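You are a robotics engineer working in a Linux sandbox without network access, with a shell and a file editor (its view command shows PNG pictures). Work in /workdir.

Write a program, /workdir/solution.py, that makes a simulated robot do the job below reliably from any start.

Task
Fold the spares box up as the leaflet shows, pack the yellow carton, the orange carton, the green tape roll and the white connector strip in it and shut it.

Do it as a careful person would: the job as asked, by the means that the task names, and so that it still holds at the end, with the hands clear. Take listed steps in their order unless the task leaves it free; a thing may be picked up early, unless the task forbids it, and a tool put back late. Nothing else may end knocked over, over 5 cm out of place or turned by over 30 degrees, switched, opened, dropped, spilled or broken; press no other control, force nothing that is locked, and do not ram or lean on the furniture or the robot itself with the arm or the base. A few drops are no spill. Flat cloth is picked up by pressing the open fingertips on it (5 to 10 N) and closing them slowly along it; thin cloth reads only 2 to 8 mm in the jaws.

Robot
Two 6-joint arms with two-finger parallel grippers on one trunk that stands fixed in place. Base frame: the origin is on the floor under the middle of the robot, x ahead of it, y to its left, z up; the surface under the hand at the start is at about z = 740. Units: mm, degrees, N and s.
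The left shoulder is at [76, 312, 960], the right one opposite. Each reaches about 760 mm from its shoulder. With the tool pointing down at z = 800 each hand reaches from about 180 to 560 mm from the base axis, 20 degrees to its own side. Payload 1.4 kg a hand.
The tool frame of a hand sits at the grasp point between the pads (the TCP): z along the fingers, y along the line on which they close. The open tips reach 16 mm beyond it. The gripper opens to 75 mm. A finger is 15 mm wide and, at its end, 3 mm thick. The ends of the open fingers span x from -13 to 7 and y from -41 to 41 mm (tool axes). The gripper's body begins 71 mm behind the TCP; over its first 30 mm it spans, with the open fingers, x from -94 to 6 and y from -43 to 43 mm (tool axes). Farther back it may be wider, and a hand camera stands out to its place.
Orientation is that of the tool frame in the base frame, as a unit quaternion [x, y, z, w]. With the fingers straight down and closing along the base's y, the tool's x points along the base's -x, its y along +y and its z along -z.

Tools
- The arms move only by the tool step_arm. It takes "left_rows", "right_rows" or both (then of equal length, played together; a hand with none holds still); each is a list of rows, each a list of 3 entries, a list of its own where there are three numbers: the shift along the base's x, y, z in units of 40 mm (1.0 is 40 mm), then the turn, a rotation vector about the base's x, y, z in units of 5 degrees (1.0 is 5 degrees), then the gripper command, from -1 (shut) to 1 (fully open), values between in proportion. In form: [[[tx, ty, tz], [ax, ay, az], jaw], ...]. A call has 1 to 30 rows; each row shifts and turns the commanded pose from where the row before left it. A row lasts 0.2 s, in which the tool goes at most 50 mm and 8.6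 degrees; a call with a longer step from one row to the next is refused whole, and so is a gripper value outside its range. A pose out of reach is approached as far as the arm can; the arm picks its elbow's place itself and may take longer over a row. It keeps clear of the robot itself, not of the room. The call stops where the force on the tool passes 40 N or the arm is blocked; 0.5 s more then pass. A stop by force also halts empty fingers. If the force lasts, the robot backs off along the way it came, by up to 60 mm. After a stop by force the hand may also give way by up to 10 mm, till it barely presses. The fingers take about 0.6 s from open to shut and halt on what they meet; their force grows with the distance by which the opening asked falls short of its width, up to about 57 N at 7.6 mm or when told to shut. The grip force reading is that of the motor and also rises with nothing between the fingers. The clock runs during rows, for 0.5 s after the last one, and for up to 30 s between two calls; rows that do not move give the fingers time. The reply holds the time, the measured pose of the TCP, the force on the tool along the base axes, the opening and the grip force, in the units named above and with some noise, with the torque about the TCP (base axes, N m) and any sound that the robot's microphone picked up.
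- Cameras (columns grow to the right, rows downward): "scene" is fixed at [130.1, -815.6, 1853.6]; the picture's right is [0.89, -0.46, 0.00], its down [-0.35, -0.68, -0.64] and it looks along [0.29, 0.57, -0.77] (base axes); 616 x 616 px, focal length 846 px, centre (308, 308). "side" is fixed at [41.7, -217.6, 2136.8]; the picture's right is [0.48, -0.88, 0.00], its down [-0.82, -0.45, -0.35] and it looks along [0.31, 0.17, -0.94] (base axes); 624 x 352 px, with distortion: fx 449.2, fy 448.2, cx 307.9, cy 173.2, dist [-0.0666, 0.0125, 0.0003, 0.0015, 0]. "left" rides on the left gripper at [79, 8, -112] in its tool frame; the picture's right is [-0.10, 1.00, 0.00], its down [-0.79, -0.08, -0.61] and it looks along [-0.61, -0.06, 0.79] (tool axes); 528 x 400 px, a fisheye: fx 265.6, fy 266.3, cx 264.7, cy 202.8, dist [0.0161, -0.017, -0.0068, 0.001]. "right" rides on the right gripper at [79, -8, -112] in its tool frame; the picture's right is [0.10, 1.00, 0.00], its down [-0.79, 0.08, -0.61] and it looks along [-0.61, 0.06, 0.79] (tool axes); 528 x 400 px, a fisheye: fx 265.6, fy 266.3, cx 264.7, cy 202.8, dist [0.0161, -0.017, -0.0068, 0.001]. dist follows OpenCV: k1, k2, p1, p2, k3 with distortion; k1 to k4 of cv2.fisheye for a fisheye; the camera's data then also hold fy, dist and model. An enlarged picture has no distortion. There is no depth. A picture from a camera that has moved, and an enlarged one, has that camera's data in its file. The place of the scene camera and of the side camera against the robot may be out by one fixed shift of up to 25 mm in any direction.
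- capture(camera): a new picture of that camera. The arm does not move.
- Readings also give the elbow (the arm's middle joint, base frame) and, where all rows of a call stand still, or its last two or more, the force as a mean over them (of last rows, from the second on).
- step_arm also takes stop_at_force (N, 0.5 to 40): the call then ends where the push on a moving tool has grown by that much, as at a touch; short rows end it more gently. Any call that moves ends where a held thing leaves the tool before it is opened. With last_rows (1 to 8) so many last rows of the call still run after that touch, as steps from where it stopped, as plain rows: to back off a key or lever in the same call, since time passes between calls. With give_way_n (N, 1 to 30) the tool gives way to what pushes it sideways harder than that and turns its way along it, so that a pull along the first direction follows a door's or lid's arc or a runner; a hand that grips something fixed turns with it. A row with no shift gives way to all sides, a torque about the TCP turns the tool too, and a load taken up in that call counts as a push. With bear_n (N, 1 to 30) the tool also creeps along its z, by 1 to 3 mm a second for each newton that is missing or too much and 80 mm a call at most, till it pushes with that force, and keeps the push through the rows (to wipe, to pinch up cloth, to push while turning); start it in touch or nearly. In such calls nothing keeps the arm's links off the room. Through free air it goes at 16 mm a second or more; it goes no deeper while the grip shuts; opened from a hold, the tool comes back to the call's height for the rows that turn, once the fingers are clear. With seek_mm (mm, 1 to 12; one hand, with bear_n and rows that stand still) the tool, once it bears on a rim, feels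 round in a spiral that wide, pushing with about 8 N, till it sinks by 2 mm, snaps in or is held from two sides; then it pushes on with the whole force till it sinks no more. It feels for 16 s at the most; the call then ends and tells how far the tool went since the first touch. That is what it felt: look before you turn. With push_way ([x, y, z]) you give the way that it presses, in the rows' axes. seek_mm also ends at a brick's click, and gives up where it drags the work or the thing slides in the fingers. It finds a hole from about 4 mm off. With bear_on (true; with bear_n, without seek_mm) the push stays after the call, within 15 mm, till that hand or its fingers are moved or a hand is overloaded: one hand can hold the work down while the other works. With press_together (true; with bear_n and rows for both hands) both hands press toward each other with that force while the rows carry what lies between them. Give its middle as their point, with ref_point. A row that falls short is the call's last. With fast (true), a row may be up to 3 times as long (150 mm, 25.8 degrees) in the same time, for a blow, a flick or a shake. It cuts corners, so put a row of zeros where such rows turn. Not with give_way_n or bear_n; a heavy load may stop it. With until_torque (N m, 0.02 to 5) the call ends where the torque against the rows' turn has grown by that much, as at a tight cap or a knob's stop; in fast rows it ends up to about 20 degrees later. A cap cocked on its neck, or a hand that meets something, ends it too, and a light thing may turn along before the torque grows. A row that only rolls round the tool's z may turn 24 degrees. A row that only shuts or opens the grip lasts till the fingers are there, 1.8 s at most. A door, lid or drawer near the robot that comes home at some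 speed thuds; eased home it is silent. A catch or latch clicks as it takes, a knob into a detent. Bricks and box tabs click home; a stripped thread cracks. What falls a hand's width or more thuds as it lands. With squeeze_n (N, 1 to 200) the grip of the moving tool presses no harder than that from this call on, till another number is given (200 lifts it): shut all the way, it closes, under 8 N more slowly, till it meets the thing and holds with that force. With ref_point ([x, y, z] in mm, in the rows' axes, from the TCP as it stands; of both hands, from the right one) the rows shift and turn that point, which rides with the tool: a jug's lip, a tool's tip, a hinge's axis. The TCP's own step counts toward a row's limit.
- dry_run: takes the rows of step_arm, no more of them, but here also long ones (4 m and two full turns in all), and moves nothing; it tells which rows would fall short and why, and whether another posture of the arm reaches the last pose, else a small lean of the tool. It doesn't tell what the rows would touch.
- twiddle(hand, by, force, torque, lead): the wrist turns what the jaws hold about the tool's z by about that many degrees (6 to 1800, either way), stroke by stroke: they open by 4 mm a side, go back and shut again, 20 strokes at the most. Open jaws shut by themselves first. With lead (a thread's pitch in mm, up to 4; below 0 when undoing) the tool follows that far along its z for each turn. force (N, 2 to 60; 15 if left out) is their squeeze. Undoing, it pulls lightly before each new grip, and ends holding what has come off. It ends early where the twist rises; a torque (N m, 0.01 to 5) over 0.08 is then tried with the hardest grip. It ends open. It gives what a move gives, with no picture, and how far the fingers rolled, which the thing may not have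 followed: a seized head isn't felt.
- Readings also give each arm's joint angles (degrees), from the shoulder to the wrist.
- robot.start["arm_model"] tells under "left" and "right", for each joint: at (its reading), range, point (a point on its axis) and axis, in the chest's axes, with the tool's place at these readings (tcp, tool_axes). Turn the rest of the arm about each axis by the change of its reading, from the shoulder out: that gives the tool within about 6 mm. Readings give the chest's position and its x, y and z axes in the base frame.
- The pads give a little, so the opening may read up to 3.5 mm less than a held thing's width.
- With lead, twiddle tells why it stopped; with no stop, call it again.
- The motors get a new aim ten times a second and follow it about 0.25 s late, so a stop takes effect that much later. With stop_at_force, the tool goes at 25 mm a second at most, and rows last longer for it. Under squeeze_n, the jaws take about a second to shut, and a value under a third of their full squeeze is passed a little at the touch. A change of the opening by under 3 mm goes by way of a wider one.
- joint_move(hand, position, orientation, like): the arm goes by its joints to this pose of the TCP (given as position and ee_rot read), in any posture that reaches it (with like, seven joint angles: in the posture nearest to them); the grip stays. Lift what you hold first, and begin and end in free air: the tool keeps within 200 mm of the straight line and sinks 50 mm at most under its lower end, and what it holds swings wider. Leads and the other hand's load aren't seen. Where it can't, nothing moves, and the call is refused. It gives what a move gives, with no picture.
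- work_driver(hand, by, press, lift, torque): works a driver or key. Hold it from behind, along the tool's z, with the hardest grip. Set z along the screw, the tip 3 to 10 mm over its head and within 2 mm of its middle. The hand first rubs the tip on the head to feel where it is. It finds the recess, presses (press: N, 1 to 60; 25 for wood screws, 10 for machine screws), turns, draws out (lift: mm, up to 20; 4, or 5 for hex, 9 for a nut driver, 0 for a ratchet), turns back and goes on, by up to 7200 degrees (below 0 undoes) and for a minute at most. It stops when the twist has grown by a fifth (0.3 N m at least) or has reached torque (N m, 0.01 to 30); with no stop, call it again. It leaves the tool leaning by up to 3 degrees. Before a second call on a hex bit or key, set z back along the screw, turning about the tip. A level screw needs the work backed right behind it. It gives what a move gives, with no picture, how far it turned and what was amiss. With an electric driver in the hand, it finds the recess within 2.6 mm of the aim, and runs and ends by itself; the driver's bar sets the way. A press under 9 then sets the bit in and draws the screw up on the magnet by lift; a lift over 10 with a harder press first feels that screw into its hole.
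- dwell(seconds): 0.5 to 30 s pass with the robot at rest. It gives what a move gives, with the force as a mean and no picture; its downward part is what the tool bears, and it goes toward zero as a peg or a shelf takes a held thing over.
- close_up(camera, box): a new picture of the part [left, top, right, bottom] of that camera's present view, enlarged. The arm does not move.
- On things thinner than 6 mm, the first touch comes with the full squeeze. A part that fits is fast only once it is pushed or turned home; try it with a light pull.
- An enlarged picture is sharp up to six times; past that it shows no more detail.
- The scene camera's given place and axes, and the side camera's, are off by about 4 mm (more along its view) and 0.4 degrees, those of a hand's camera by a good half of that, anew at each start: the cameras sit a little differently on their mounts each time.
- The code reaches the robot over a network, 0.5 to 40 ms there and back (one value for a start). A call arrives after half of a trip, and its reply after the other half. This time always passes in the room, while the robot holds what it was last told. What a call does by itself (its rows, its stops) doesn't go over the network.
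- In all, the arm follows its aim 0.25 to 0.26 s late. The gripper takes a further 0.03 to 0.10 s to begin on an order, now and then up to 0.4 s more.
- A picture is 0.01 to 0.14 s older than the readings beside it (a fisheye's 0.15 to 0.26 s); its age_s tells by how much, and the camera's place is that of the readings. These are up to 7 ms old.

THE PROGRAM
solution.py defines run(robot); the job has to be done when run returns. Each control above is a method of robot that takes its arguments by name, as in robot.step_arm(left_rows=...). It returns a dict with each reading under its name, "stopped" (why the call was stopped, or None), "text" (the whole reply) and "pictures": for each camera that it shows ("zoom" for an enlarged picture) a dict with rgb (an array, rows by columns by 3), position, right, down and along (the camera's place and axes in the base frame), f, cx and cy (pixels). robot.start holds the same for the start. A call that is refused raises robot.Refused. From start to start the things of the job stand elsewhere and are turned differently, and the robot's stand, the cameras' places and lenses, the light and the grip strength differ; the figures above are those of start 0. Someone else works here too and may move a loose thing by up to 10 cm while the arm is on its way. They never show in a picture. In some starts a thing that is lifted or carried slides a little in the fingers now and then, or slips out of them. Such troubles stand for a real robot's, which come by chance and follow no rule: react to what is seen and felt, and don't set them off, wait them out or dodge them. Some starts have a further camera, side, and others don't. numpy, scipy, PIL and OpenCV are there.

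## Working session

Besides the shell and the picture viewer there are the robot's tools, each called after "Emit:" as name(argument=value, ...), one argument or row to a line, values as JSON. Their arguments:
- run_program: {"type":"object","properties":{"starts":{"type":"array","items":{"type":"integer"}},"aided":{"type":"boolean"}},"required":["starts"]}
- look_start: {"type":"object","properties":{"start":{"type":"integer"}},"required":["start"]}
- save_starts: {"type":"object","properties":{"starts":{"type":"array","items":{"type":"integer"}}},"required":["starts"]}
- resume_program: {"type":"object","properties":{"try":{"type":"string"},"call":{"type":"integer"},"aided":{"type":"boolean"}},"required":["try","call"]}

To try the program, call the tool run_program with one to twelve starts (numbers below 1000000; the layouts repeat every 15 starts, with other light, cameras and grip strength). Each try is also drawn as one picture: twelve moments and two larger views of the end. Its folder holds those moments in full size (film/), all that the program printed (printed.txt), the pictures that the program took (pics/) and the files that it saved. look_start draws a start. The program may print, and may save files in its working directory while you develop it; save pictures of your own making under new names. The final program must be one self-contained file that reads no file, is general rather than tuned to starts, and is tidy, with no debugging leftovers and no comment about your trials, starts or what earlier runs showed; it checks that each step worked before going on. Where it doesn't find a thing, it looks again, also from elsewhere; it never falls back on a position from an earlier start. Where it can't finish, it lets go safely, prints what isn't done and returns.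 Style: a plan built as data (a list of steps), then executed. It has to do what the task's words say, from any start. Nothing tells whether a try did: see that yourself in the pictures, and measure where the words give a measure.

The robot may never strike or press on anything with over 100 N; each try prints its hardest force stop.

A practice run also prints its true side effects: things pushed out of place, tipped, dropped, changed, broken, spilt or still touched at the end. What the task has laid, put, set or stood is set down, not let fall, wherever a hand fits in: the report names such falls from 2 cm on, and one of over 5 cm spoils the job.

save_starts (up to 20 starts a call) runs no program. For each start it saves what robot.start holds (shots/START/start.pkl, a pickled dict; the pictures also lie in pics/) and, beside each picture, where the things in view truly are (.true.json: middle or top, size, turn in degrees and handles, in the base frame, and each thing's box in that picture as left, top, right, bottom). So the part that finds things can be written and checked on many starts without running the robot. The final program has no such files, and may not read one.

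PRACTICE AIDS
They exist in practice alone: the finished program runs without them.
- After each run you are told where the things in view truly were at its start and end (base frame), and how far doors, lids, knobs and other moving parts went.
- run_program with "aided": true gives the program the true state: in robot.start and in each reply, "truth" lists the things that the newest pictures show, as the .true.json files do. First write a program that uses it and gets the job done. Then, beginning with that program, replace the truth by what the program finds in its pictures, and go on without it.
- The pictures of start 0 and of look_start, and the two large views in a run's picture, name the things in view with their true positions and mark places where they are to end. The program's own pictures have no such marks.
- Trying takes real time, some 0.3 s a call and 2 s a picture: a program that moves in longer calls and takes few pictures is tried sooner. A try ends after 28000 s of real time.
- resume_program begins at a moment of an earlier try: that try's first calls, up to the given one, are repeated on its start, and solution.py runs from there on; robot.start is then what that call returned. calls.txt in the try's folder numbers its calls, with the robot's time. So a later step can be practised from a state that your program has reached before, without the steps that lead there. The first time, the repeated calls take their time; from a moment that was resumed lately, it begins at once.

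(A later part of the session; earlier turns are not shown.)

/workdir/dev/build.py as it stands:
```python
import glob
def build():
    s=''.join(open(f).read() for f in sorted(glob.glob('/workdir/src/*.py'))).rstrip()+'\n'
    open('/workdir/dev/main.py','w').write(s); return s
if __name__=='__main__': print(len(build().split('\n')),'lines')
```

```bash
cd /workdir; cat src/70_folds* src/80_steps*
```

```text
# ---------------------------------------------------------------- ways to fold

SIDES = ['left side', 'right side']
EARS = ['left front ear', 'right front ear', 'left back ear', 'right back ear']
WINGS = ['left lid wing', 'right lid wing']
FRONT = ['front wall', 'wall top', 'inner wall', *EARS[:2]]
LID = ['back wall', 'lid', 'lid flap', *WINGS]
SIZE = {'left side': 48, 'right side': 48, 'left lid wing': 40.5, 'right lid wing': 40.5,
        'lid flap': 39, 'inner wall': 45.3, 'front wall': 56}
PRESS = 19
CREEP = 12  # seconds for which a fold is held so that it sets


def springs_back_to(angle):
    return 0.62 * angle - 4


class Site:
    """Frame on the table under a crease: x outward across it, y along it, z up."""

    def __init__(self, name, facing, along=0, lean=0):
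        panel = PANELS[name]
        self.axes = rz(atan(*panel.outward[::-1]))
        self.origin = np.array([*panel.crease, 0]) + self.axes[:, 1] * along
        self.facing, self.lean = facing, lean

    def pose(self, out, up, tilt, gap, shift=0, press=0, at=0):
        """The hand with its jaws across the crease and its top leaning outward by tilt.

        The point (out, up) lies on the line of the fingertips, shift outward of their middle;
        the hand presses down on the point of that line that lies at outward of their middle.
        """
        rot = self.axes @ ry(tilt) @ rx(self.lean) @ rz(-90 * self.facing) @ DOWN
        tip = self.origin + self.axes @ [out, 0, up] - rot[:, 1] * self.facing * shift
        return Pose(tip, rot, gap, -press * UP, np.array([0, at * self.facing, 0.0]))

    def pinning(self, pin, roll, gap, press=PRESS, up=2):
        """The inner fingertip stands so far inside the crease and the hand rolls inward on it."""
        return self.pose(-pin, up, -roll, gap, -gap / 2, press, -gap / 2)

    def swung(self, pose, angle):
        """The pose folded up about the crease."""
        rot, pivot = turn(-self.axes[:, 1] * angle), self.origin + UP * CARD / 2
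        return pose._replace(tip=pivot + rot @ (pose.tip - pivot), rot=rot @ pose.rot)


def lift_edge(site, size, angle, roll):
    """Pinch a low panel between its edge and its crease and roll it up.

    The outer fingertip stays on the table until the inner one has slid to the crease.
    """
    span = size * cos(angle)

    def beyond(out, up, tilt, gap=JAW_OPEN, press=0):
        return site.pose(span + out, up, tilt, gap, gap / 2, press)

    clear = 5 + angle / 10
    gaps = np.arange(span + 3, JAW_OPEN - 2.5, 3.2)[::-1]
    slide = [beyond(np.interp(gap, (62 - angle / 2, JAW_OPEN), (-4, clear)), -1, atan(CARD, gap),
                    gap, 13) for gap in gaps]
    pinch = [beyond(-4, -1, tilt, span + 1, press) for tilt, press in ((3, 15), (2, 17), (0.5, PRESS))]
    pinch += [site.pinning(0, part, span - 2, PRESS * min(1, 1.4 - part / 80))
              for part in (2, 5, 8, *range(12, roll, 5), roll)]
    pinch = [pose._replace(gap=span - 12) for pose in pinch]
    opening = [site.pinning(0, min(roll, part), gap, 6) for part, gap in
               zip(np.linspace(roll, 36, 5), np.linspace(span - 2, size + 14, 5))]
    return [Leg([beyond(clear, 16 + size * sin(angle), 4), beyond(clear, 4, 4)], {}, SETTLE),
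            Leg([beyond(clear, -1, 3.5), beyond(clear, -1, 2.5, press=13)] + slide,
                {'speed': 12, **FULL}),
            *(Leg(pinch[part], {'squeeze_n': 16}) for part in np.s_[:3, 3:5, 5:7, 7:9]),
            Leg(pinch[9:], {'squeeze_n': 16}, CREEP / 2),
            Leg(opening + [site.pinning(pin, min(roll, 36) * part, size + 14, 0, up)
                           for pin, part, up in ((1, 1, 8), (22, 0.8, 45))])]


def face_grip(site, size, angle, tilt):
    """Legs that take a raised panel flat between the pads, and the poses of that grip."""
    depth = min((size * sin(angle) - 2 - 13 * sin(abs(site.lean))) / cos(tilt), size - 15)
    skew = depth * cos(angle + tilt) / sin(angle + tilt)
    clear = np.interp(angle, (15, 60), (5, 18))

    def at(fold, lean, gap, deeper=0, shift=0, press=0):
        return site.pose(size * cos(fold) - (depth + deeper) * sin(lean),
                         size * sin(fold) + CARD / 2 - (depth + deeper) * cos(lean),
                         lean, gap, shift, press)

    def gripping(fold, gap=0, press=0, drawn=False):
        return at(fold, 90 - fold, gap, -depth - 14 if drawn else 0, 0, press)

    wide = skew + clear + 18
    shut = [at(angle, tilt, gap, 1, max(skew / 2, gap / 2 - clear * gap / wide))
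            for gap in [*np.linspace(wide, 0, 6), 0, 0]]
    return [Leg([at(angle, tilt, wide, deeper, wide / 2 - clear) for deeper in (-depth - 16, -depth - 6)],
                {}, SETTLE),
            Leg(shut + [gripping(90 - tilt)], {'speed': 40, **FULL})], gripping


def bend_over(site, size, angle, tilt, roll):
    """Grip a raised panel and bend it past upright."""
    legs, gripping = face_grip(site, size, angle, tilt)
    rest = max(angle, springs_back_to(90 + roll)) + 8
    return legs + [
        Leg([gripping(fold, press=5) for fold in np.linspace(90 - tilt, 90 + roll, 10)[1:]],
            {'speed': 40}, CREEP),
        Leg([gripping(fold, press=2) for fold in np.linspace(90 + roll, rest, 6)]
            + [gripping(rest, gap) for gap in (5, 10, 20, 40)] + [gripping(rest, 40, drawn=True)])]


def press_over(site, size, angle, fold, slope):
    """Lay a steep panel over with a face of the shut fingers that flattens to the slope on the way.

    At first the face slides up along the panel's edge, so that friction helps to raise it.
    """
    upright, corner = (np.interp(abs(site.facing), (1, 1.5, 2), values) for values in ((82, 53, 45), (3, 8, 10)))
    near, rest = min(fold - 24, 132), springs_back_to(fold) + 12

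    def at(bend, beside=0, above=0):
        face = np.interp(bend, (105, 140), (60, slope))
        slant, reach = min(face, 180 - bend), np.interp(bend, (50, 100), (27, 15))
        return site.pose(size * cos(bend) + reach * cos(slant) + corner + beside,
                         size * sin(bend) - reach * sin(slant) + 7 * sin(abs(site.lean)) + above, face - upright, 0)

    def pushing(bend):
        way = site.axes @ [-sin(min(bend, 147)), 0, cos(min(bend, 147))]
        return at(bend)._replace(force=way * np.interp(bend - angle, (0, 45, 75), (0, 3.3, 5)))

    return [Leg([at(angle, 8, above) for above in (45, 12)], {'speed': 70}, SETTLE),
            Leg([at(angle, 8)] + [pushing(bend) for bend in np.linspace(angle, near, 10)], {'speed': 30, **FULL}),
            Leg([pushing(near + (fold - near) * part) for part in (0.1, 0.4, 0.7, 0.9, 1)],
                {'speed': 30, 'most': 3}, CREEP),
            Leg([at(*values) for values in np.linspace((fold, 0, 0), (rest, 0, 8), 5)] + [at(rest, 5, 40)],
                {'speed': 60})]


def raise_ways(belief, name, fold):
    """Ways to bring a side, wing, flap or wall further toward the given fold.

    The flap is taken off its middle, so that the flank of the hand clears the wings.
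    """
    size, angle, ways = SIZE[name], belief.angle(name), []
    spots = (30, -30, 45, -45) if 'flap' in name else (0, 45, -45) if 'side' in name else (0, 18, -18)
    carried = [other for other in PANELS if _hangs_on(other, name)]

    def offer(reached, cost, legs, held=False):
        if springs_back_to(reached) > angle + 4 or reached >= fold:
            ways.append(Way(3 * min(reached, fold) - cost - abs(along) / 10, legs, carried,
                            {name: springs_back_to(reached)}, held=held))

    for facing, along in itertools.product((1, -1), spots):
        for roll in (26, 32, 40, 48, 56) if angle < 45 else ():
            offer(angle + roll, 0, lift_edge(Site(name, facing, along), size, max(angle, 0), roll))
        tilts = {min(limit, max(0, slope - angle)) for slope in (52, 65, 85) for limit in (8, 50)}
        rolls = {min(roll, fold - 90) for roll in (5, 25, 45, 62)}
        for lean in (0, 22, -22) if fold > 90 else ():
            site = Site(name, facing, along, lean)
            for tilt, roll in itertools.product(tilts, rolls):
                if angle < 50 and angle + tilt > 51 and size * sin(angle) > 8 + abs(lean) / 3:
                    offer(90 + roll, (abs(lean) - tilt) / 2, bend_over(site, size, angle, tilt, roll))
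    for facing, along, lean, slope in itertools.product((2, 1.5, -1.5, 1, -1), spots, (0, 22, -22),
                                                        (30, 42) if angle > 46 else ()):
        site = Site(name, facing, along, lean)
        offer(fold, abs(lean) + slope - 30, press_over(site, size, angle, fold, slope), True)
    return ways


def wing_ways(belief, name):
    """A wing should end leaning in a little, so it is pressed further down only if less was too little."""
    return raise_ways(belief, name, np.interp(belief.angle(name), (78, 82, 89), (157, 162, 159)))


def ear_ways(belief, name):
    """Ways to take an ear between the pads and turn it about its crease."""
    panel, ways = PANELS[name], []
    side, angle = panel.parent, belief.angle(name)
    upward = np.array([np.sign(panel.crease[0]), 0, 0])
    outward = np.array([*panel.outward, 0.0])

    def at(fold, lean, gap, height=24, skew=0):
        angles = belief.angles
        angles[[NUMBER[side], NUMBER[name]]] = lean, fold
        rots, shifts = panel_frames((0, 0, 0), angles)
        rot, shift = rots[NUMBER[name]], shifts[NUMBER[name]] - TABLE * UP
        point = (np.array([PANELS[side].crease[0], panel.crease[1], 0]) + upward * height
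                 + outward * (35 + 8 * facing))
        axes = np.array([outward * facing, np.cross(outward * facing, upward), -upward]).T
        return Pose(rot @ point + shift, rot @ turn(crease_axis(panel) * skew) @ axes, gap)

    for facing, skew, lean, top in itertools.product((1, -1), (0, 25), (82, 92), (135, 148)[:1 + ('back' in name)]):
        first, rest = angle + skew, springs_back_to(top)
        shut = [at(angle + skew * part, lean, 40 * (1 - part), 24, skew * (1 - part))
                for part in (0.25, 0.5, 0.75, 1, 1, 1)]
        if rest > angle + 5:
            ways.append(Way(2 * (top - 135) - skew / 5 - lean / 2, [
                Leg([at(angle, lean, 40, height, skew) for height in (62, 24)], {'speed': 60}),
                Leg(shut + [at(fold, 88, 0) for fold in np.linspace(first, (first + top) / 2, 6)], FULL),
                Leg([at(fold, 88, 0) for fold in np.linspace((first + top) / 2, top + 4, 6)], {}, CREEP),
                Leg([at(fold, 88, 0) for fold in np.linspace(top, rest + 12, 5)]
                    + [at(rest + 5, 86, gap) for gap in (8, 16, 30, 40)] + [at(rest + 5, lean, 40, 66)])],
                [name, side], {name: rest}, {side: belief.angle(side)}, True))
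    return ways


def front_wall_ways(belief, name):
    """Ways to grip the inner wall and swing the front wall up by it."""
    start, angle, ways = belief.angle(name), belief.bend('inner wall'), []
    for facing, tilt, bend in itertools.product((1, -1), (50, 40, 30), (40, 25, 10)):
        wall = Site(name, facing)
        legs, gripping = face_grip(Site('inner wall', facing), SIZE['inner wall'], angle, tilt)
        legs = [leg._replace(poses=[wall.swung(pose, start) for pose in leg.poses]) for leg in legs]
        ways.append(Way(tilt + bend / 2, legs + [
            Leg([wall.swung(gripping(inner)._replace(force=-3 * wall.axes[:, 0] - UP), fold)
                 for fold, inner in np.linspace((start, 90 - tilt), (92, bend), 12)], {'most': 8}, CREEP),
            Leg([wall.swung(gripping(inner), fold) for fold, inner in np.linspace((92, bend), (58, 32), 5)]
                + [wall.swung(gripping(32, *values), 58) for values in ((5,), (15,), (40,), (40, 0, True))])],
            FRONT, {name: 52, 'inner wall': 30}, held=True))
    return ways


def wall_top_ways(belief, name):
    """Ways to break the wall top's first crease while the pads hold its second one flat."""
    wall, ways = belief.angle('front wall'), []
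    for facing, roll in itertools.product((1, -1), (55, 48, 40)):
        site, last = Site('front wall', facing, 18 * facing), min(60, roll + 10)

        def at(fold, roll, gap, shift=0, radius=46, above=0, press=0):
            return site.pose(radius * cos(fold) - above * sin(roll),
                             radius * sin(fold) + CARD / 2 + above * cos(roll), -roll, gap, shift, press)

        grip = [at(wall + (78 - wall) * part, -12, 50 * (1 - part), -14 * (1 - part))
                ._replace(force=-1.8 * part * site.axes[:, 0]) for part in (0, 0.2, 0.4, 0.6, 0.8, 1, 1, 1)]
        bend = [at(fold, part, 0, 0, 47.5, press=3)
                for fold, part in zip(np.linspace(78, last, 10), np.linspace(-12, roll, 10))]
        back = [at(last, part, 0, 0, 48) for part in np.linspace(roll, 24, 4)]
        ways.append(Way(roll, [
            Leg([at(wall, -5, 50, -14, above=72), at(wall, -5, 50, -14, above=62)], {}, SETTLE),
            Leg(grip, {'speed': 50, **FULL}),
            Leg(bend[:5], {'most': 14}),
            Leg(bend[5:], {'most': 14}, CREEP),
            Leg(back + [at(last, 24, gap, 0, 48, above) for gap, above in ((6, 0), (16, 3), (40, 12), (40, 66))])],
            FRONT, {name: 24}, {'front wall': wall, 'wall top': 37}, True))
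    return ways


def inner_wall_ways(belief, name):
    """Ways to press the inner wall down over the ears, pinch it upright and push its tabs home.

    The pinch leans inward, which lifts the tabs as they slide over the base. For the last push
    the hand leans along the wall, so that the edge of its body bears on the wall top.
    """
    wall, start, ways = belief.angle(name), belief.bend('inner wall'), []
    for facing, lean in itertools.product((1, -1), (8, 18, 0)):
        site = Site(name, facing, 55 * facing)

        def at(out, up, gap=68, press=0, tilt=lean):
            return site.pose(out, up, tilt, gap, -gap / 2, press, -gap / 2)

        def on_face(fold, bend, above=0):
            out, up = (48.5 * f(fold) + 7 * f(fold + 0.7 * bend) + 36 * f(fold + bend)
                       + (CARD / 2 + above) * f(fold + bend - 90) for f in (cos, sin))
            return at(out, up + CARD / 2)

        def astride(aside, up, press, gap=4):
            pose = Site(name, facing, 55 * facing, aside * facing).pose(-3, up, -press / 8, gap, 0, press)
            return pose._replace(lever=PALM)

        push = [on_face(*angles) for angles in np.linspace((wall, start), (72, start + 8), 4)]
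        over = [at(*values) for values in ((-23, 74, 68, 0), (-28, 68, 68, 1), (-31, 62, 68, 1), (-33, 56, 68, 2),
                                           (-34, 50, 68, 2), (-34, 44, 62, 3), (-33, 38, 54, 3), (-32, 32, 44, 3),
                                           (-29, 26, 34, 3))]
        ways.append(Way(-abs(lean - 8), [
            Leg([on_face(wall, start, above) for above in (40, 12)], {'speed': 60}, SETTLE),
            Leg(push + [pose for pose in over if pose.tip[2] < push[-1].tip[2]],
                {'speed': 40, 'most': 8, **FULL}, within=14),
            Leg([at(-27, 20, 33, 3, -4), at(-23, 14, 32, 3, -13)]),
            Leg([at(out, 13, gap, 5, -13) for out, gap in ((-18, 24), (-13, 16), (-8, 8), (-8, 4), (-8, 4))],
                {'squeeze_n': 40}),
            Leg([astride(0, 12, 2)], {'squeeze_n': 9}),
            Leg([astride(15, 10, 0), astride(26, 13, 8), astride(26, 13, 17)]),
            *(Leg([astride(26, 13, 22)] * 3 + [astride(26, 13, 22, 13)], {'jolts': 2, 'squeeze_n': squeeze}, 3)
              for squeeze in (9, 30)),
            Leg([astride(20, 13, 0, 13), site.pose(-3.5, 25, 0, 40), site.pose(-3.5, 70, 0, 40)], FULL)],
            FRONT + SIDES + ['base'], {name: 89.5, 'inner wall': 92},
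            {'wall top': 87, **dict.fromkeys(SIDES + EARS[:2], 89)}, True, dict(zip(FRONT, (52, 48, 62)))))
    return ways


def wall_grips():
    """Pairs of legs with which the helping hand takes hold of a finished wall and leaves it."""
    for facing, side in itertools.product((1, -1), (1, -1)):
        for site, out in ((Site('front wall', facing, 40 * side), -3.5),
                          (Site('right side' if side > 0 else 'left side', facing, -25 * side, 22 * side), 0)):
            def leg(*values):
                poses = [site.pose(out, 29, 0, gap, 0, press) for _, gap, press in values]
                return Leg([drawn_back(pose, drawn) for pose, (drawn, _, _) in zip(poses, values)],
                           {'speed': 60, **FULL}, 0, True)

            yield (leg((55, 34, 0), (0, 34, 0), (0, 18, 0), *[(0, 0, 0)] * 3, (0, 0, 6)),
                   leg((0, 0, 0), (0, 18, 0), (0, 34, 0), (55, 34, 0)))


def back_wall_ways(belief, name):
    """Ways to swing the lid up by a wing, so that its creases are broken and it stays off the table."""
    start, ways = (belief.angle('back wall'), belief.angle(name)), []
    for side, facing, lean, lift in itertools.product((1, -1), (1, -1), (48, 36, 12), (72, 62, 55)):
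        if facing != side and lean > 12:
            continue
        angle, wing = belief.angle(WINGS[side > 0]) + 2, Site(WINGS[side > 0], facing, -10 * side, -lean * side)

        def at(fold, bend, gap=0, drawn=0):
            pose = drawn_back(wing.pose(18 * cos(angle), 18 * sin(angle) + CARD / 2, 90 - angle, gap), drawn)
            return Site('back wall', 1).swung(Site('lid', 1).swung(pose, bend), fold)

        bent, rest = (lift - 26, 28), (springs_back_to(lift) - 12, 12)
        legs = [Leg([at(*start, 30, drawn) for drawn in (75, 55)], {}, SETTLE),
                Leg([at(*start, gap) for gap in (30, 20, 10, 0, 0, 0)], {'speed': 60, **FULL}),
                Leg([at(*angles) for angles in np.linspace(start, (lift, 0), 7)], {'most': 5}, CREEP),
                Leg([at(*angles) for angles in np.linspace((lift, 0), bent, 4)], {'most': 5}, CREEP / 2),
                Leg([at(*angles) for angles in np.linspace(bent, rest, 4)]
                    + [at(*rest, gap) for gap in (6, 18, 30)] + [at(*rest, 30, 70)], {'speed': 70})]
        ways += [Way(lift - lean / 5 + (angle - 95) / 2, [grip, *legs, leave], LID + FRONT + SIDES,
                     {'back wall': 18, name: 8}) for grip, leave in wall_grips()]
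    return ways


def lid_ways(belief, name):
    """Ways to push the lid over from behind while the helping hand holds the box and tucks the flap.

    The push begins at the lid's crease and only ever slides away from it, so that the back wall
    is upright when the wings go in. The lower finger backs that wall up, also against the tuck.
    """
    wall, lid, ways = belief.angle('back wall'), belief.angle(name), []
    for facing, front_facing, tilt in itertools.product((1, -1), (1, -1), (54, 47, 40)):
        hinge, front = Site('back wall', facing), Site('front wall', front_facing)

        def at(fold, bend, reach, gap=0, above=0, press=0):
            above += (153 - reach) * math.tan(np.clip(98 - tilt - fold - bend, 0, 50) * RAD)
            out, up = (48.2 * f(fold) + reach * f(fold + bend) + (2 + above) * f(fold + bend - 90)
                       for f in (cos, sin))
            return hinge.pose(out, max(up + CARD / 2, 6), tilt, gap, -gap / 2, press, -gap / 2)

        def run(first, last, count):
            return [at(*values) for values in np.linspace(first, last, count)]

        def astride(fold, bend, above=0, press=0):
            gap = np.interp(bend, (30, 52, 62, 80), (13 / cos(tilt), 26 / cos(tilt), 74, 42 / sin(tilt)))
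            return at(fold, bend, (gap * cos(tilt) - 4) / sin(bend), gap, above, press)

        def on_top(out, up, lean=32, gap=0, press=0):
            return front.pose(out, up, lean, gap, 0, press)

        def tuck(rise, flap, beyond=0):
            return front.pose(153.3 * cos(rise) + 26 * cos(flap - rise) - 161.6 - beyond,
                              153.3 * sin(rise) - 26 * sin(flap - rise) + 49.6, 44 - rise, 40, 20, 0, 20)

        leaning, bend = np.multiply((0.56, 0.44), 123 - tilt), np.clip(lid + 4, 30, 56)
        lifting = run((wall, lid, 125), (*leaning, 115), 5) if wall + lid < 108 - tilt else []
        under = at(wall, lid, 125, above=10) if lifting else at(*leaning, 18, above=8)
        raising = [Leg(lifting + [at(*leaning, 18)], {'speed': 70}),
                   Leg(run((*leaning, 18), (92, 28, 18), 6), {'speed': 30, 'most': 5}, CREEP)]
        if wall > 38:
            under, raising = astride(wall, bend, 12), []
        ways.append(Way(tilt / 2, [
            Leg([on_top(-6.5, 100), on_top(-6.5, 60)], {}, SETTLE, True),
            Leg([on_top(-6.5, 53), on_top(-6.5, 52, press=12)], {'speed': 15}, 0, True, within=16),
            Leg([under._replace(tip=under.tip + step) for step in ((0, 50, 80), (0, 50, 0), 0)]),
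            *raising,
            Leg([astride(max(wall, 48), bend, 6)], {'speed': 60}),
            Leg([astride(fold, bend) for fold in (60, 72, 84, 92, 92)], {'speed': 30, 'most': 5}),
            Leg([astride(91, angle) for angle in np.linspace(bend, 62, 7)], {'speed': 25, 'most': 6}, within=8),
            Leg([astride(90, 62, press=1.5)]),
            Leg([on_top(-6.5, 52), on_top(-4, 62), on_top(50, 75), on_top(60, 130, 20, 40),
                 on_top(20, 165, 5, 40)], {}, 0, True, {'back wall': 89, 'lid': 60}),
            Leg([tuck(40, 50), tuck(33, 50)], {'speed': 50}, SETTLE, True),
            Leg([tuck(28, 62), tuck(27, 80)], {'speed': 30}, 0, True),
            Leg([astride(94, 62)]),
            Leg([tuck(*values) for values in ((27, 96, 3), (26, 112, 7), (24, 122, 10), (20, 122, 10), (15, 122, 10),
                                              (10, 116, 8), (6, 112, 7))], {'speed': 30, 'most': 5}, 0, True),
            Leg([astride(90, 83), astride(90, 84, press=4)], {'speed': 40}),
            Leg([tuck(11, 104), tuck(12, 60), on_top(-5, 90, 25, 40), on_top(-18, 90, -3, 22)], {'speed': 50}, 0, True),
            Leg([on_top(-18, 52, -3, 22), on_top(-18, 51, -3, 22, 7)], {'speed': 25}, 2 * CREEP, True),
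            Leg([astride(90, 88), drawn_back(astride(90, 88), 70)], {'speed': 40}),
            Leg([on_top(-18, 52, -3, 22), on_top(-18, 110, -3, 22)], {'speed': 40}, 0, True)],
            LID + FRONT, {'back wall': 88, name: 93}, {'lid flap': 85, **dict.fromkeys(WINGS + EARS[2:], 90)}))
    return ways


def slide_ways(belief, goal):
    """Ways to slide the box to a place by a standing side."""
    start, ways = belief.place, []
    step = np.r_[(rz(-start[2]) @ (goal - start))[:2], goal[2] - start[2]]

    def along_the_way(pose, part=1.0):
        return lifted(placed(pose, step * part), -TABLE)

    for name, facing, along in itertools.product(('left side', 'right side'), (1, -1), (0, 35, -35)):
        angle, site = belief.angle(name), Site(name, facing, along)
        for lean in (max(angle, 75), 90) if angle > 55 else ():
            def at(radius, gap):
                return site.pose(radius * cos(lean), radius * sin(lean) + 1.4, 90 - lean, gap)
            ways.append(Way(20 - abs(along) / 10 - abs(lean - angle) / 3, [
                Leg([at(64, 44), at(27, 44)], {'speed': 60}),
                Leg([at(27, gap) for gap in (30, 20, 10, 0, 0, 0)]
                    + [along_the_way(at(28, 0), part) for part in np.linspace(0, 1, 8)],
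                    {'speed': 70, 'spin': 20, **FULL}),
                Leg([along_the_way(at(*values)) for values in ((28, 10), (28, 44), (64, 44))])],
                [name], moves={name: angle}))
    return ways



# ---------------------------------------------------------------- the steps

def fold(cell, names, least, ways_for):
    """Work on the panels until each is seen to stay at its least angle or more."""
    for done in itertools.count():
        due = [name for name, angle in zip(names, np.resize(least, len(names))) if cell.belief.bend(name) < angle]
        if not due:
            return
        if done == 5 * len(names):
            raise Failed(f'the {due[0]} does not stay folded')
        while not cell.perform([way for name in due for way in ways_for(cell.belief, name)]):
            put_aside(cell)


def recheck(cell, names, least, ways_for):
    """Measure panels anew that later work may have brushed, and fold them again if need be."""
    for name in names:
        cell.in_work = (name,)
        cell.reassess()
    fold(cell, names, least, ways_for)


def pack(cell):
    """Set the spares down in the box, first bringing nearer those that no hand can take there."""
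    cell.park()
    search_table(cell)
    for _ in range(5 * len(SPARES)):
        if not cell.loose:
            return
        if move := next_carry(cell):
            carry(cell, *move)
        elif not (any(draw_nearer(cell, name) for name in list(cell.loose)) or
                  any(cell.slide_box(lambda place: next_carry(cell.with_box_at(place), need), 0) for need in (7, 1))):
            cell.table.berth = max(cell.table.berth - 4, -2)
            raise Failed(f'no hand can take the {next(iter(cell.loose))}')
    raise Failed('the spares do not stay in the hand')


def recover(cell):
    """Let go of everything and take both hands away."""
    for hand in sorted(SIDE, key=lambda hand: hand == cell.holder):
        with contextlib.suppress(Failed):
            cell.arms[hand].withdraw()
    cell.holder = None


Step = namedtuple('Step', 'task action arguments', defaults=((),))
PLAN = [
    Step('find the blank and the spares', Cell.survey),
    Step('fold both sides up', fold, (SIDES, 79, functools.partial(raise_ways, fold=150))),
    Step('turn the four ears in', fold, (EARS, (68, 68, 82, 82), ear_ways)),
    Step('lift the edge of the inner wall', fold, (['inner wall'], 17, functools.partial(raise_ways, fold=48))),
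    Step('raise the front wall', fold, (['front wall'], 35, front_wall_ways)),
    Step('bend the wall top over', fold, (['inner wall'], 42, wall_top_ways)),
    Step('roll the inner wall in until its tabs hold', fold, (['front wall'], 84, inner_wall_ways)),
    Step('fold the lid wings up', fold, (WINGS, 89, wing_ways)),
    Step('fold the lid flap up', fold, (['lid flap'], 52, functools.partial(raise_ways, fold=105))),
    Step('see that both wings still stand upright', recheck, (WINGS, 86, wing_ways)),
    Step('pack the four spares', pack),
    Step('raise the back wall and the lid', fold, (['lid'], 18, back_wall_ways)),
    Step('shut the lid with its wings and its flap inside', fold, (['lid'], 177, lid_ways)),
    Step('take the hands away', Cell.park),
]


def attempt(cell, step, tries=5):
    """Do a step, starting anew after a mishap. Gives what went wrong if it stays undone."""
    for again in range(tries):
        try:
            if again and cell.table:
                cell.reassess()
            return step.action(cell, *step.arguments)
        except (Failed, cell.robot.Refused, np.linalg.LinAlgError, cv2.error) as mishap:
            reason = str(mishap)
            recover(cell)
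    return reason


def run(robot):
    cell = Cell(robot)
    for number, step in enumerate(PLAN):
        reason = attempt(cell, step)
        if reason:
            print(f'Stopped because {reason}. Not done:', '; '.join(left.task for left in PLAN[number:]))
            return
    print('The box is folded, packed and shut.')
```

```bash
cd /workdir; cat src/50_motion.py; sed -n 1,400p src/40_vision.py | grep -n "def \|class "
```

```text
# ---------------------------------------------------------------- moving the arms

# A true fingertip pose with the jaws' gap, the force to press with, and the point at which
# that force acts, from the middle of the fingertips in the tool's axes.
Pose = namedtuple('Pose', 'tip rot gap force lever', defaults=(np.zeros(3), np.zeros(3)))
Row = namedtuple('Row', 'entries aim change gap number')
AIM_LOW, AIM_HIGH = JOINT_LOW + (0.5, 0.5, 16, 0.5, 0.5, 0.5), JOINT_HIGH - 0.5
LEAST_JAW_STEP = 3.05
FULL = {'squeeze_n': 200}


def between(first, second, part):
    rot = turn(rotvec(second.rot @ first.rot.T) * part) @ first.rot
    return Pose(*(a + (b - a) * part for a, b in zip(first, second)))._replace(rot=rot)


def placed(pose, place):
    """A pose of the box frame in the base frame."""
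    rot = rz(place[2])
    return Pose(rot @ pose.tip + (place[0], place[1], TABLE), rot @ pose.rot, pose.gap,
                rot @ pose.force, pose.lever)


def drawn_back(pose, distance):
    """The pose moved back along the fingers."""
    return pose._replace(tip=pose.tip - distance * pose.rot[:, 2])


def lifted(pose, distance):
    return pose._replace(tip=pose.tip + distance * UP)


def pose_balls(hand, pose):
    return arm_balls(hand, inverse(hand, pose.tip, pose.rot)[0], pose.gap)


def bearing(hand, point):
    """Direction in which a point lies from the arm's first joint."""
    return atan(point[1] - 300 * SIDE[hand], point[0] - 60)


def raised(hand, pose, height):
    """The pose at least so high over the table, leaning out as far as the arm needs."""
    tip = np.array([*pose.tip[:2], max(pose.tip[2], TABLE + height)])
    axis = rz(bearing(hand, tip))[:, 1]
    for lean in sorted(range(-60, 41, 4), key=abs):
        rot = turn(axis * lean) @ pose.rot
        q, margin = inverse(hand, tip, rot)
        if margin > 5 and trunk_clearance(arm_balls(hand, q, pose.gap)) > 8:
            return Pose(tip, rot, pose.gap)
    raise Failed(f'the {hand} hand cannot rise over {tip.round()}')


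class Arm:
    """Drives one soft arm along true poses, making up for its errors and its friction."""

    def __init__(self, cell, hand, reply):
        self.cell, self.hand = cell, hand
        self.way = np.zeros(6)
        self.read(reply)
        self.restart(self.gap)

    def read(self, reply):
        rounded = np.delete(reply[f'{self.hand}_joint angles'], 2)
        rot = forward(self.hand, rounded).rot
        self.motors = inverse(self.hand, reply[f'{self.hand}_position'] + rot @ TIP, rot)[0]
        self.gap = reply[f'{self.hand}_finger_gap']

    def restart(self, gap):
        """After a stop the robot aims at the pose that it has got to."""
        self.aim, self.last_turn = self.motors.copy(), self.motors.copy()
        self.trim, self.asked_gap = np.zeros(6), gap
        self.goal = self.pose()._replace(gap=gap)

    def resume(self):
        """A stop of the other hand ends this hand's push too, so take it up again."""
        goal = self.goal
        self.restart(self.asked_gap)
        if goal.force.any():
            self.move(goal)

    def joints(self):
        chain = forward(self.hand, self.motors)
        return self.motors + self.cell.belief.joint_error(self.hand, chain, self.way)

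    def pose(self):
        return Pose(*forward(self.hand, self.joints())[:2], self.gap)

    def balls(self):
        return arm_balls(self.hand, self.joints(), self.gap)

    def _aim_for(self, pose):
        """Motor aim that brings the hand to the pose, coming from the pose before."""
        q, margin = inverse(self.hand, pose.tip, pose.rot)
        if margin < -1:
            raise Failed(f'{pose.tip.round()} is out of the {self.hand} hand\'s reach')
        chain, error = forward(self.hand, q), self.cell.belief.joint_error
        step = q - error(self.hand, chain, 0) - self.last_turn
        step[abs(step) < 0.12] = 0
        self.trim *= np.exp(-abs(step) / 3) * (step * self.way >= 0)
        self.way = np.where(step != 0, np.sign(step), self.way)
        self.last_turn += step
        load = joint_torques(chain, pose.tip + pose.rot @ pose.lever, pose.force)
        return (q - error(self.hand, chain, self.way) + self.way * JOINT_FRICTION + self.trim
                + load / JOINT_STIFFNESS)

    def _rows(self, aims, first=0):
        """Rows that lead through (motor aim, gap) pairs from the first on, each with where it leaves the arm."""
        before, asked = self.aim, self.asked_gap
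        for number, (aim, gap) in enumerate(aims[first:] + aims[first:][-1:], first):
            aim = np.clip(aim, AIM_LOW, AIM_HIGH)
            if abs(gap - asked) > LEAST_JAW_STEP or gap in (0, JAW_OPEN):
                asked = gap
            start, end = forward(self.hand, before), forward(self.hand, aim)
            count = 1 + int(max(length(end.tip - start.tip) / 44,
                                length(rotvec(end.rot @ start.rot.T)) / 8))
            for q in np.linspace(before, aim, count + 1)[1:]:
                end = forward(self.hand, q)
                shift = end.tip - start.tip - (end.rot - start.rot) @ TIP
                entries = [(shift / 40).tolist(), (rotvec(end.rot @ start.rot.T) / 5).tolist(),
                           float(np.clip(2 * asked / JAW_OPEN - 1, -1, 1))]
                yield Row(entries, q, (aim - before) / count, asked, min(number, len(aims) - 1))
                start = end
            before = aim

    def _play(self, aims, options):
        """Send (motor aim, gap) pairs to the robot. Gives how many were done before any stop."""
        rows = list(self._rows(aims))
        while rows:
            sent = [row.entries for row in rows[:30]]
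            reply = self.cell.call('step_arm', **{f'{self.hand}_rows': sent}, **options)
            short = re.search(r'as the arm can: row (\d+).*short by ([\d.]+) mm and ([\d.]+)', reply['text'])
            cut = re.search(r'row (\d+)', reply['stopped'] or '') or short
            count = min(int(cut[1]), len(sent)) if cut else len(sent)
            (shift, spin, _), self.aim, change, self.asked_gap, done = rows[count - 1]
            rows = rows[count:]
            if reply['stopped']:
                self.restart(self.asked_gap)
                self.cell.arms[OTHER[self.hand]].resume()
                return done
            if short:
                missed, asked = float(short[2]) + 3 * float(short[3]), 40 * length(shift) + 15 * length(spin)
                self.aim = self.aim - change * missed / max(missed, asked, 1)
                rows = list(self._rows(aims, done + 1))
        return len(aims)

    def _steps(self, poses, speed, spin):
        """The way from the present goal through the poses, one pose for each row."""
        steps = []
        for start, pose in zip((self.goal, *poses), poses):
            seconds = max(length(pose.tip - start.tip) / speed,
                          length(rotvec(pose.rot @ start.rot.T)) / spin,
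                          length(pose.force - start.force) / 25)
            count = max(1, math.ceil(seconds / 0.2 - 1e-6))
            steps += [between(start, pose, i / count) for i in range(1, count)] + [pose]
        return steps

    def move(self, *poses, speed=120, spin=30, jolts=0, **options):
        """Go through the poses on straight lines, going on after so many stops at most.

        The robot takes a wrist that bends far within one call for a blocked arm, so the load
        is raised over several calls. Gives False if the robot stopped short of the last pose.
        """
        while poses and jolts >= 0:
            poses = self._steps(poses, speed, spin)
            bends = [np.cross(pose.force, pose.rot[:, 2]) for pose in (self.goal, *poses)]
            count = next((i for i in range(1, len(poses)) if length(bends[i + 1] - bends[0]) > 5),
                         len(poses))
            aims = [(self._aim_for(pose), pose.gap) for pose in poses[:count]]
            self.goal = poses[count - 1]
            done = self._play(aims, options)
            jolts -= done < count
            poses = poses[done:]
        return not poses

    def work(self, *poses, **options):
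        """Move in touch with something, where a short jolt may stop the robot."""
        if not self.move(*poses, jolts=5, **options):
            raise Failed(f'the {self.hand} hand met too much force')

    def shortfall(self):
        """The force that would bring the point that presses onto its goal."""
        chain = forward(self.hand, self.joints())
        point, goal = (p.tip + p.rot @ self.goal.lever for p in (chain, self.goal))
        levers = np.cross(chain.axes, point - chain.points)
        return np.linalg.solve(levers.T / JOINT_STIFFNESS @ levers * RAD / 1000, goal - point)

    def drive(self, *poses, most, **options):
        """Go through the poses one by one, adding the force that it takes to keep to them."""
        added = self.goal.force - poses[0].force
        for pose in poses:
            self.work(pose._replace(force=pose.force + added), **options)
            added = added + 0.7 * self.shortfall()
            added *= min(1, most / (length(added) + 1e-9))

    def settle(self, tolerance=1.2):
        """Creep onto the goal in free air."""
        for _ in range(3):
            if length(self.pose().tip - self.goal.tip) < tolerance:
                return
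            miss = inverse(self.hand, self.goal.tip, self.goal.rot)[0] - self.joints()
            miss[abs(miss) < (0.08, 0.08, 0.1, 0.15, 0.2, 0.5)] = 0
            aim, way = self.aim, self.way
            self._aim_for(self.goal)
            self.way = np.where(miss != 0, np.sign(miss), way)
            self.trim = np.zeros(6)
            plain = self._aim_for(self.goal)
            self.trim = np.where(self.way == way, aim + miss - plain, -0.15 * self.way * JOINT_FRICTION)
            self._play([(plain + self.trim, self.goal.gap)] * 2, {})

    def route(self, pose, height):
        """Poses that lead over everything on the table to the given one."""
        ends = [raised(self.hand, end, height) for end in (self.goal, pose)]
        root = np.array([60, 300 * SIDE[self.hand], TABLE + height + 150])
        need = min(5, *(self.cell.room_for(self.hand, end) - 3 for end in ends))
        for detour in ([], [end._replace(tip=0.7 * end.tip + 0.3 * root) for end in ends], [self.rest_pose()]):
            with contextlib.suppress(Failed):
                stops = [raised(self.hand, stop, height) for stop in (ends[0], *detour, ends[1])]
                joints = [inverse(self.hand, stop.tip, stop.rot)[0] for stop in stops]
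                path = [raised(self.hand, Pose(*forward(self.hand, q)[:2], pose.gap), height)
                        for first, second in zip(joints, joints[1:])
                        for q in np.linspace(first, second, 2 + int(abs(second - first).max() / 6))[1:]]
                if all(self.cell.room_for(self.hand, step) >= need for step in path):
                    return [ends[0], *path, pose]
        raise Failed(f'no clear way for the {self.hand} hand')

    def travel(self, pose, height=0):
        path = self.route(pose, max(height, self.cell.safe_height()))
        if not self.move(*path, speed=200, spin=38):
            raise Failed(f'the {self.hand} hand was stopped on its way')
        true_aim = self.motors + self.way * JOINT_FRICTION
        if abs(true_aim - self.aim).max() > 2:
            self.aim = true_aim
            self.move(pose)
        if abs(inverse(self.hand, pose.tip, pose.rot)[0] - self.joints()).max() > 10:
            self.restart(self.asked_gap)
            raise Failed(f'the {self.hand} hand does not get to {pose.tip.round()}')

    def visit(self, pose, height, on_the_way=0):
        """Go to a pose at that height to look from there. False if there is no room or no way."""
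        try:
            pose = raised(self.hand, pose, height)
            self.route(pose, max(on_the_way, self.cell.safe_height()))
        except Failed:
            return False
        if roomy := self.cell.room_for(self.hand, pose) > 5:
            self.travel(pose, on_the_way)
        return roomy

    def rest_pose(self):
        return Pose(np.array([265.0, 430 * SIDE[self.hand], 955]), DOWN, self.goal.gap)

    def park(self):
        if length(self.goal.tip - self.rest_pose().tip) > 5:
            self.travel(self.rest_pose())

    def withdraw(self):
        """End any push, open the jaws a little and back away."""
        loose = self.pose()._replace(gap=min(self.gap + 20, JAW_OPEN))
        with contextlib.suppress(Failed):
            self.move(loose, loose, drawn_back(loose, 50), speed=60, jolts=3, **FULL)
        self.park()


11:class View:
14:    def __init__(self, picture, hand, motors, way, gap):
40:    def project(self, points):
48:    def sample(image, pixels):
51:    def edge_strength(self, outline, reach):
64:class Belief:
76:    def __init__(self):
84:    def place(self):
88:    def angles(self):
91:    def angle(self, name):
94:    def bend(self, name):
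98:    def frames(self):
101:    def _reset(self, index, value, spread):
106:    def expect_place(self, place, spread):
112:    def expect_angle(self, name, angle, spread):
115:    def _arm(self, hand):
119:    def _weight(chain):
122:    def joint_error(self, hand, chain, way):
127:    def aim(self, view):
136:    def forget_posture(self, view):
146:    def locate(self, views, spread):
163:    def outline(self, view):
192:    def _slopes(self, view, chain, outline):
197:        def about(axes, points):
216:    def _search(self, view, prior, reach=45):
239:    def _refine(self, view, prior):
260:    def support(self, view):
272:    def agreement(self, view):
279:    def score(self, view):
283:    def _fit(self, view, prior):
294:    def _scan(self, view, expected):
296:        def merit(angles):
305:    def update(self, view, loose=(), share=0.5):
331:    def find_anew(self, view, loose):
339:    def shows(self, view, names):
344:def find_blank(views):
```

```bash
cd /workdir/dev; python3 tr.py 145:1000 270 330; cat tr.py | head -40; cat all.sh sol.sh
```

```text
== 145_start1000
[r fw m50H] 281 fw=52/52 wt=0/1 iw=32/32 CK 281 step 4 
[r iw m55H] 303 fw=53/71 wt=38/11 iw=28/18 CK 303 step 5 
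[r fw m0H] !(right): theH thing left the tool [-1.8 -2. 15.4] [-1. 1.5 3.7]  !(right): force 40 N [-0.6 -2.7 6.5] 
# tr.py run_glob [from [to]] [-v]: compact trace
import sys,glob,re
v='-v' in sys.argv; A=[a for a in sys.argv[1:] if a!='-v']; lo=int(A[1]) if len(A)>1 else 0; hi=int(A[2]) if len(A)>2 else 1e9
for d in sorted(glob.glob(f'/workdir/runs/{A[0].replace(":","_start")}'+('' if ':' in A[0] else '*'))):
    print('==',d.split('/')[-1]); n=0; out=''
    for l in open(d+'/trace.txt'):
        m=re.search(r'(?:^|\] |CK |at |!! )(\d+) ',l); n=int(m[1]) if m else n
        if not lo<=n<=hi: continue
        if v: out+=l; continue
        if l.strip().startswith('lag') or not l.strip(): continue
        l=re.sub(r'\d+   [lr] g.*','',l); l=re.sub(r'\[[\d. ]+\]','',l); l=re.sub(r'seen \S+ /\S+ t0','',l); l=re.sub(r'!! \d+ row \d+ ','!',l); l=re.sub(r' m\d+','',l) if 0 else l
        out+=re.sub(r'\s+',' ',l).replace(' held','H')+('\n' if l.startswith(('CK','FAIL')) else '')
    print(out)
#!/bin/bash
# all.sh ["go-args"] ["extra line"]: quiet run with real recovery
cat > /workdir/solution.py <<E2
import sys
sys.path.insert(0,'/workdir/dev')
from wrap import *
def run(robot):
  ${2:-pass}
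  quiet(robot$1)
E2
python3 /workdir/dev/build.py
#!/bin/bash
# sol.sh "go-args" ["extra line"]
cat > /workdir/solution.py <<E2
import sys
sys.path.insert(0,'/workdir/dev')
from wrap import *
def run(robot):
  ${2:-STOP.append(1)}
  go(robot$1)
E2
python3 /workdir/dev/build.py
```

```bash
cd /workdir/dev; python3 tr.py 145:1000 281 304 -v | cut -c1-220; python3 tr.py 144:1000 275 305 -v | cut -c1-220 | head -40
```

```text
== 145_start1000
281 seen 442,-262,-1 /441,-262,-1 t0 fw=52/52 wt=0/1 iw=32/32 [272.1 288.7]
CK 281 step 4
[r iw m55 held] 301   r g2/57N(-3,1,-7) fw78 wt-2 iw5 | g2/58N(-2,16,0)F0,-3,3 fw97 wt5 iw2 | g6/57N(2,4,-2)F0,-11,1 fw120 wt23 iw5 | g40/0N(1,1,-6) fw81 wt11 iw18
303 seen 444,-291,-1 /442,-295,-1 t0 fw=53/71 wt=38/11 iw=28/18 [151.  233.8]
CK 303 step 5

== 144_start1000
   !! 275  ["right hand out of reach, approached as far as the arm can: row 1 (row 1: the arm would meet the robot's body; short by 7.0 mm and 8.0 degrees)"]
   !! 276  ["right hand out of reach, approached as far as the arm can: row 1 (row 1: the arm would meet the robot's body; short by 7.0 mm and 8.0 degrees)"]
   !! 277  ["right hand out of reach, approached as far as the arm can: row 1 (row 1: the arm would meet the robot's body; short by 7.0 mm and 7.0 degrees)"]
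   !! 278  ["right hand out of reach, approached as far as the arm can: row 1 (row 1: the arm would meet the robot's body; short by 7.0 mm and 7.0 degrees)"]
   !! 279  ["right hand out of reach, approached as far as the arm can: row 1 (row 1: the arm would meet the robot's body; short by 8.0 mm and 8.0 degrees)"]
   !! 280  ["right hand out of reach, approached as far as the arm can: row 1 (row 1: the arm would meet the robot's body; short by 7.0 mm and 8.0 degrees)"]
   !! 281  ["right hand out of reach, approached as far as the arm can: row 1 (row 1: the arm would meet the robot's body; short by 7.0 mm and 8.0 degrees)"]
   !! 282  ["right hand out of reach, approached as far as the arm can: row 1 (row 1: the arm would meet the robot's body; short by 6.0 mm and 8.0 degrees)"]
   !! 283  ["right hand out of reach, approached as far as the arm can: row 1 (row 1: the arm would meet the robot's body; short by 8.0 mm and 8.0 degrees)"]
   !! 284  ["right hand out of reach, approached as far as the arm can: row 1 (row 1: the arm would meet the robot's body; short by 8.0 mm and 8.0 degrees)"]
   !! 285  ["right hand out of reach, approached as far as the arm can: row 1 (row 1: the arm would meet the robot's body; short by 6.0 mm and 8.0 degrees)"]
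   !! 286  ["right hand out of reach, approached as far as the arm can: row 1 (row 1: the arm would meet the robot's body; short by 5.0 mm and 8.0 degrees)"]
   !! 287  ["right hand out of reach, approached as far as the arm can: row 1 (row 1: the arm would meet the robot's body; short by 5.0 mm and 8.0 degrees)"]
287   r g0/39N(-78,-9,56) ls22 | g0/38N(-111,-9,55) ls22 | g40/0N(-79,-9,28) ls22
   !! 288  ["right hand out of reach, approached as far as the arm can: row 1 (row 1: the arm would meet the robot's body; short by 6.0 mm and 8.0 degrees)"]
   !! 289  ["right hand out of reach, approached as far as the arm can: row 1 (row 1: the arm would meet the robot's body; short by 6.0 mm and 8.0 degrees)"]
   !! 290  ["right hand out of reach, approached as far as the arm can: row 1 (row 1: the arm would meet the robot's body; short by 7.0 mm and 8.0 degrees)"]
   !! 291  ["right hand out of reach, approached as far as the arm can: row 1 (row 1: the arm would meet the robot's body; short by 8.0 mm and 8.0 degrees)"]
   !! 292  ["right hand out of reach, approached as far as the arm can: row 1 (row 1: the arm would meet the robot's body; short by 10.0 mm and 8.0 degrees)"]
   !! 293  ["right hand out of reach, approached as far as the arm can: row 1 (row 1: the arm would meet the robot's body; short by 11.0 mm and 8.0 degrees)"]
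   !! 294  ["right hand out of reach, approached as far as the arm can: row 1 (row 1: the arm would meet the robot's body; short by 10.0 mm and 8.0 degrees)"]
   !! 295  ["right hand out of reach, approached as far as the arm can: row 1 (row 1: the arm would meet the robot's body; short by 10.0 mm and 8.0 degrees)"]
   !! 297  ["right hand out of reach, approached as far as the arm can: row 1 (row 1: the arm would meet the robot's body; short by 12.0 mm and 8.0 degrees)"]
   !! 298  ["right hand out of reach, approached as far as the arm can: row 1 (row 1: the arm would meet the robot's body; short by 8.0 mm and 8.0 degrees)"]
   !! 299  ["right hand out of reach, approached as far as the arm can: row 1 (row 1: the arm would meet the robot's body; short by 7.0 mm and 8.0 degrees)"]
   !! 300  ["right hand out of reach, approached as far as the arm can: row 1 (row 1: the arm would meet the robot's body; short by 4.0 mm and 8.0 degrees)"]
   !! 301  ["right hand out of reach, approached as far as the arm can: row 1 (row 1: the arm would meet the robot's body; short by 2.0 mm and 8.0 degrees)"]
   !! 302  ["right hand out of reach, approached as far as the arm can: row 1 (row 1: the arm would meet the robot's body; short by 2.0 mm and 8.0 degrees)"]
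   !! 303  ["right hand out of reach, approached as far as the arm can: row 1 (row 1: the arm would meet the robot's body; short by 2.0 mm and 8.0 degrees)"]
   !! 304  ["right hand out of reach, approached as far as the arm can: row 1 (row 1: the arm would meet the robot's body; short by 3.0 mm and 8.0 degrees)"]
305 seen 416,-262,-5 /413,-261,-6 t0 ls=21/22 [268.  333.8]
```

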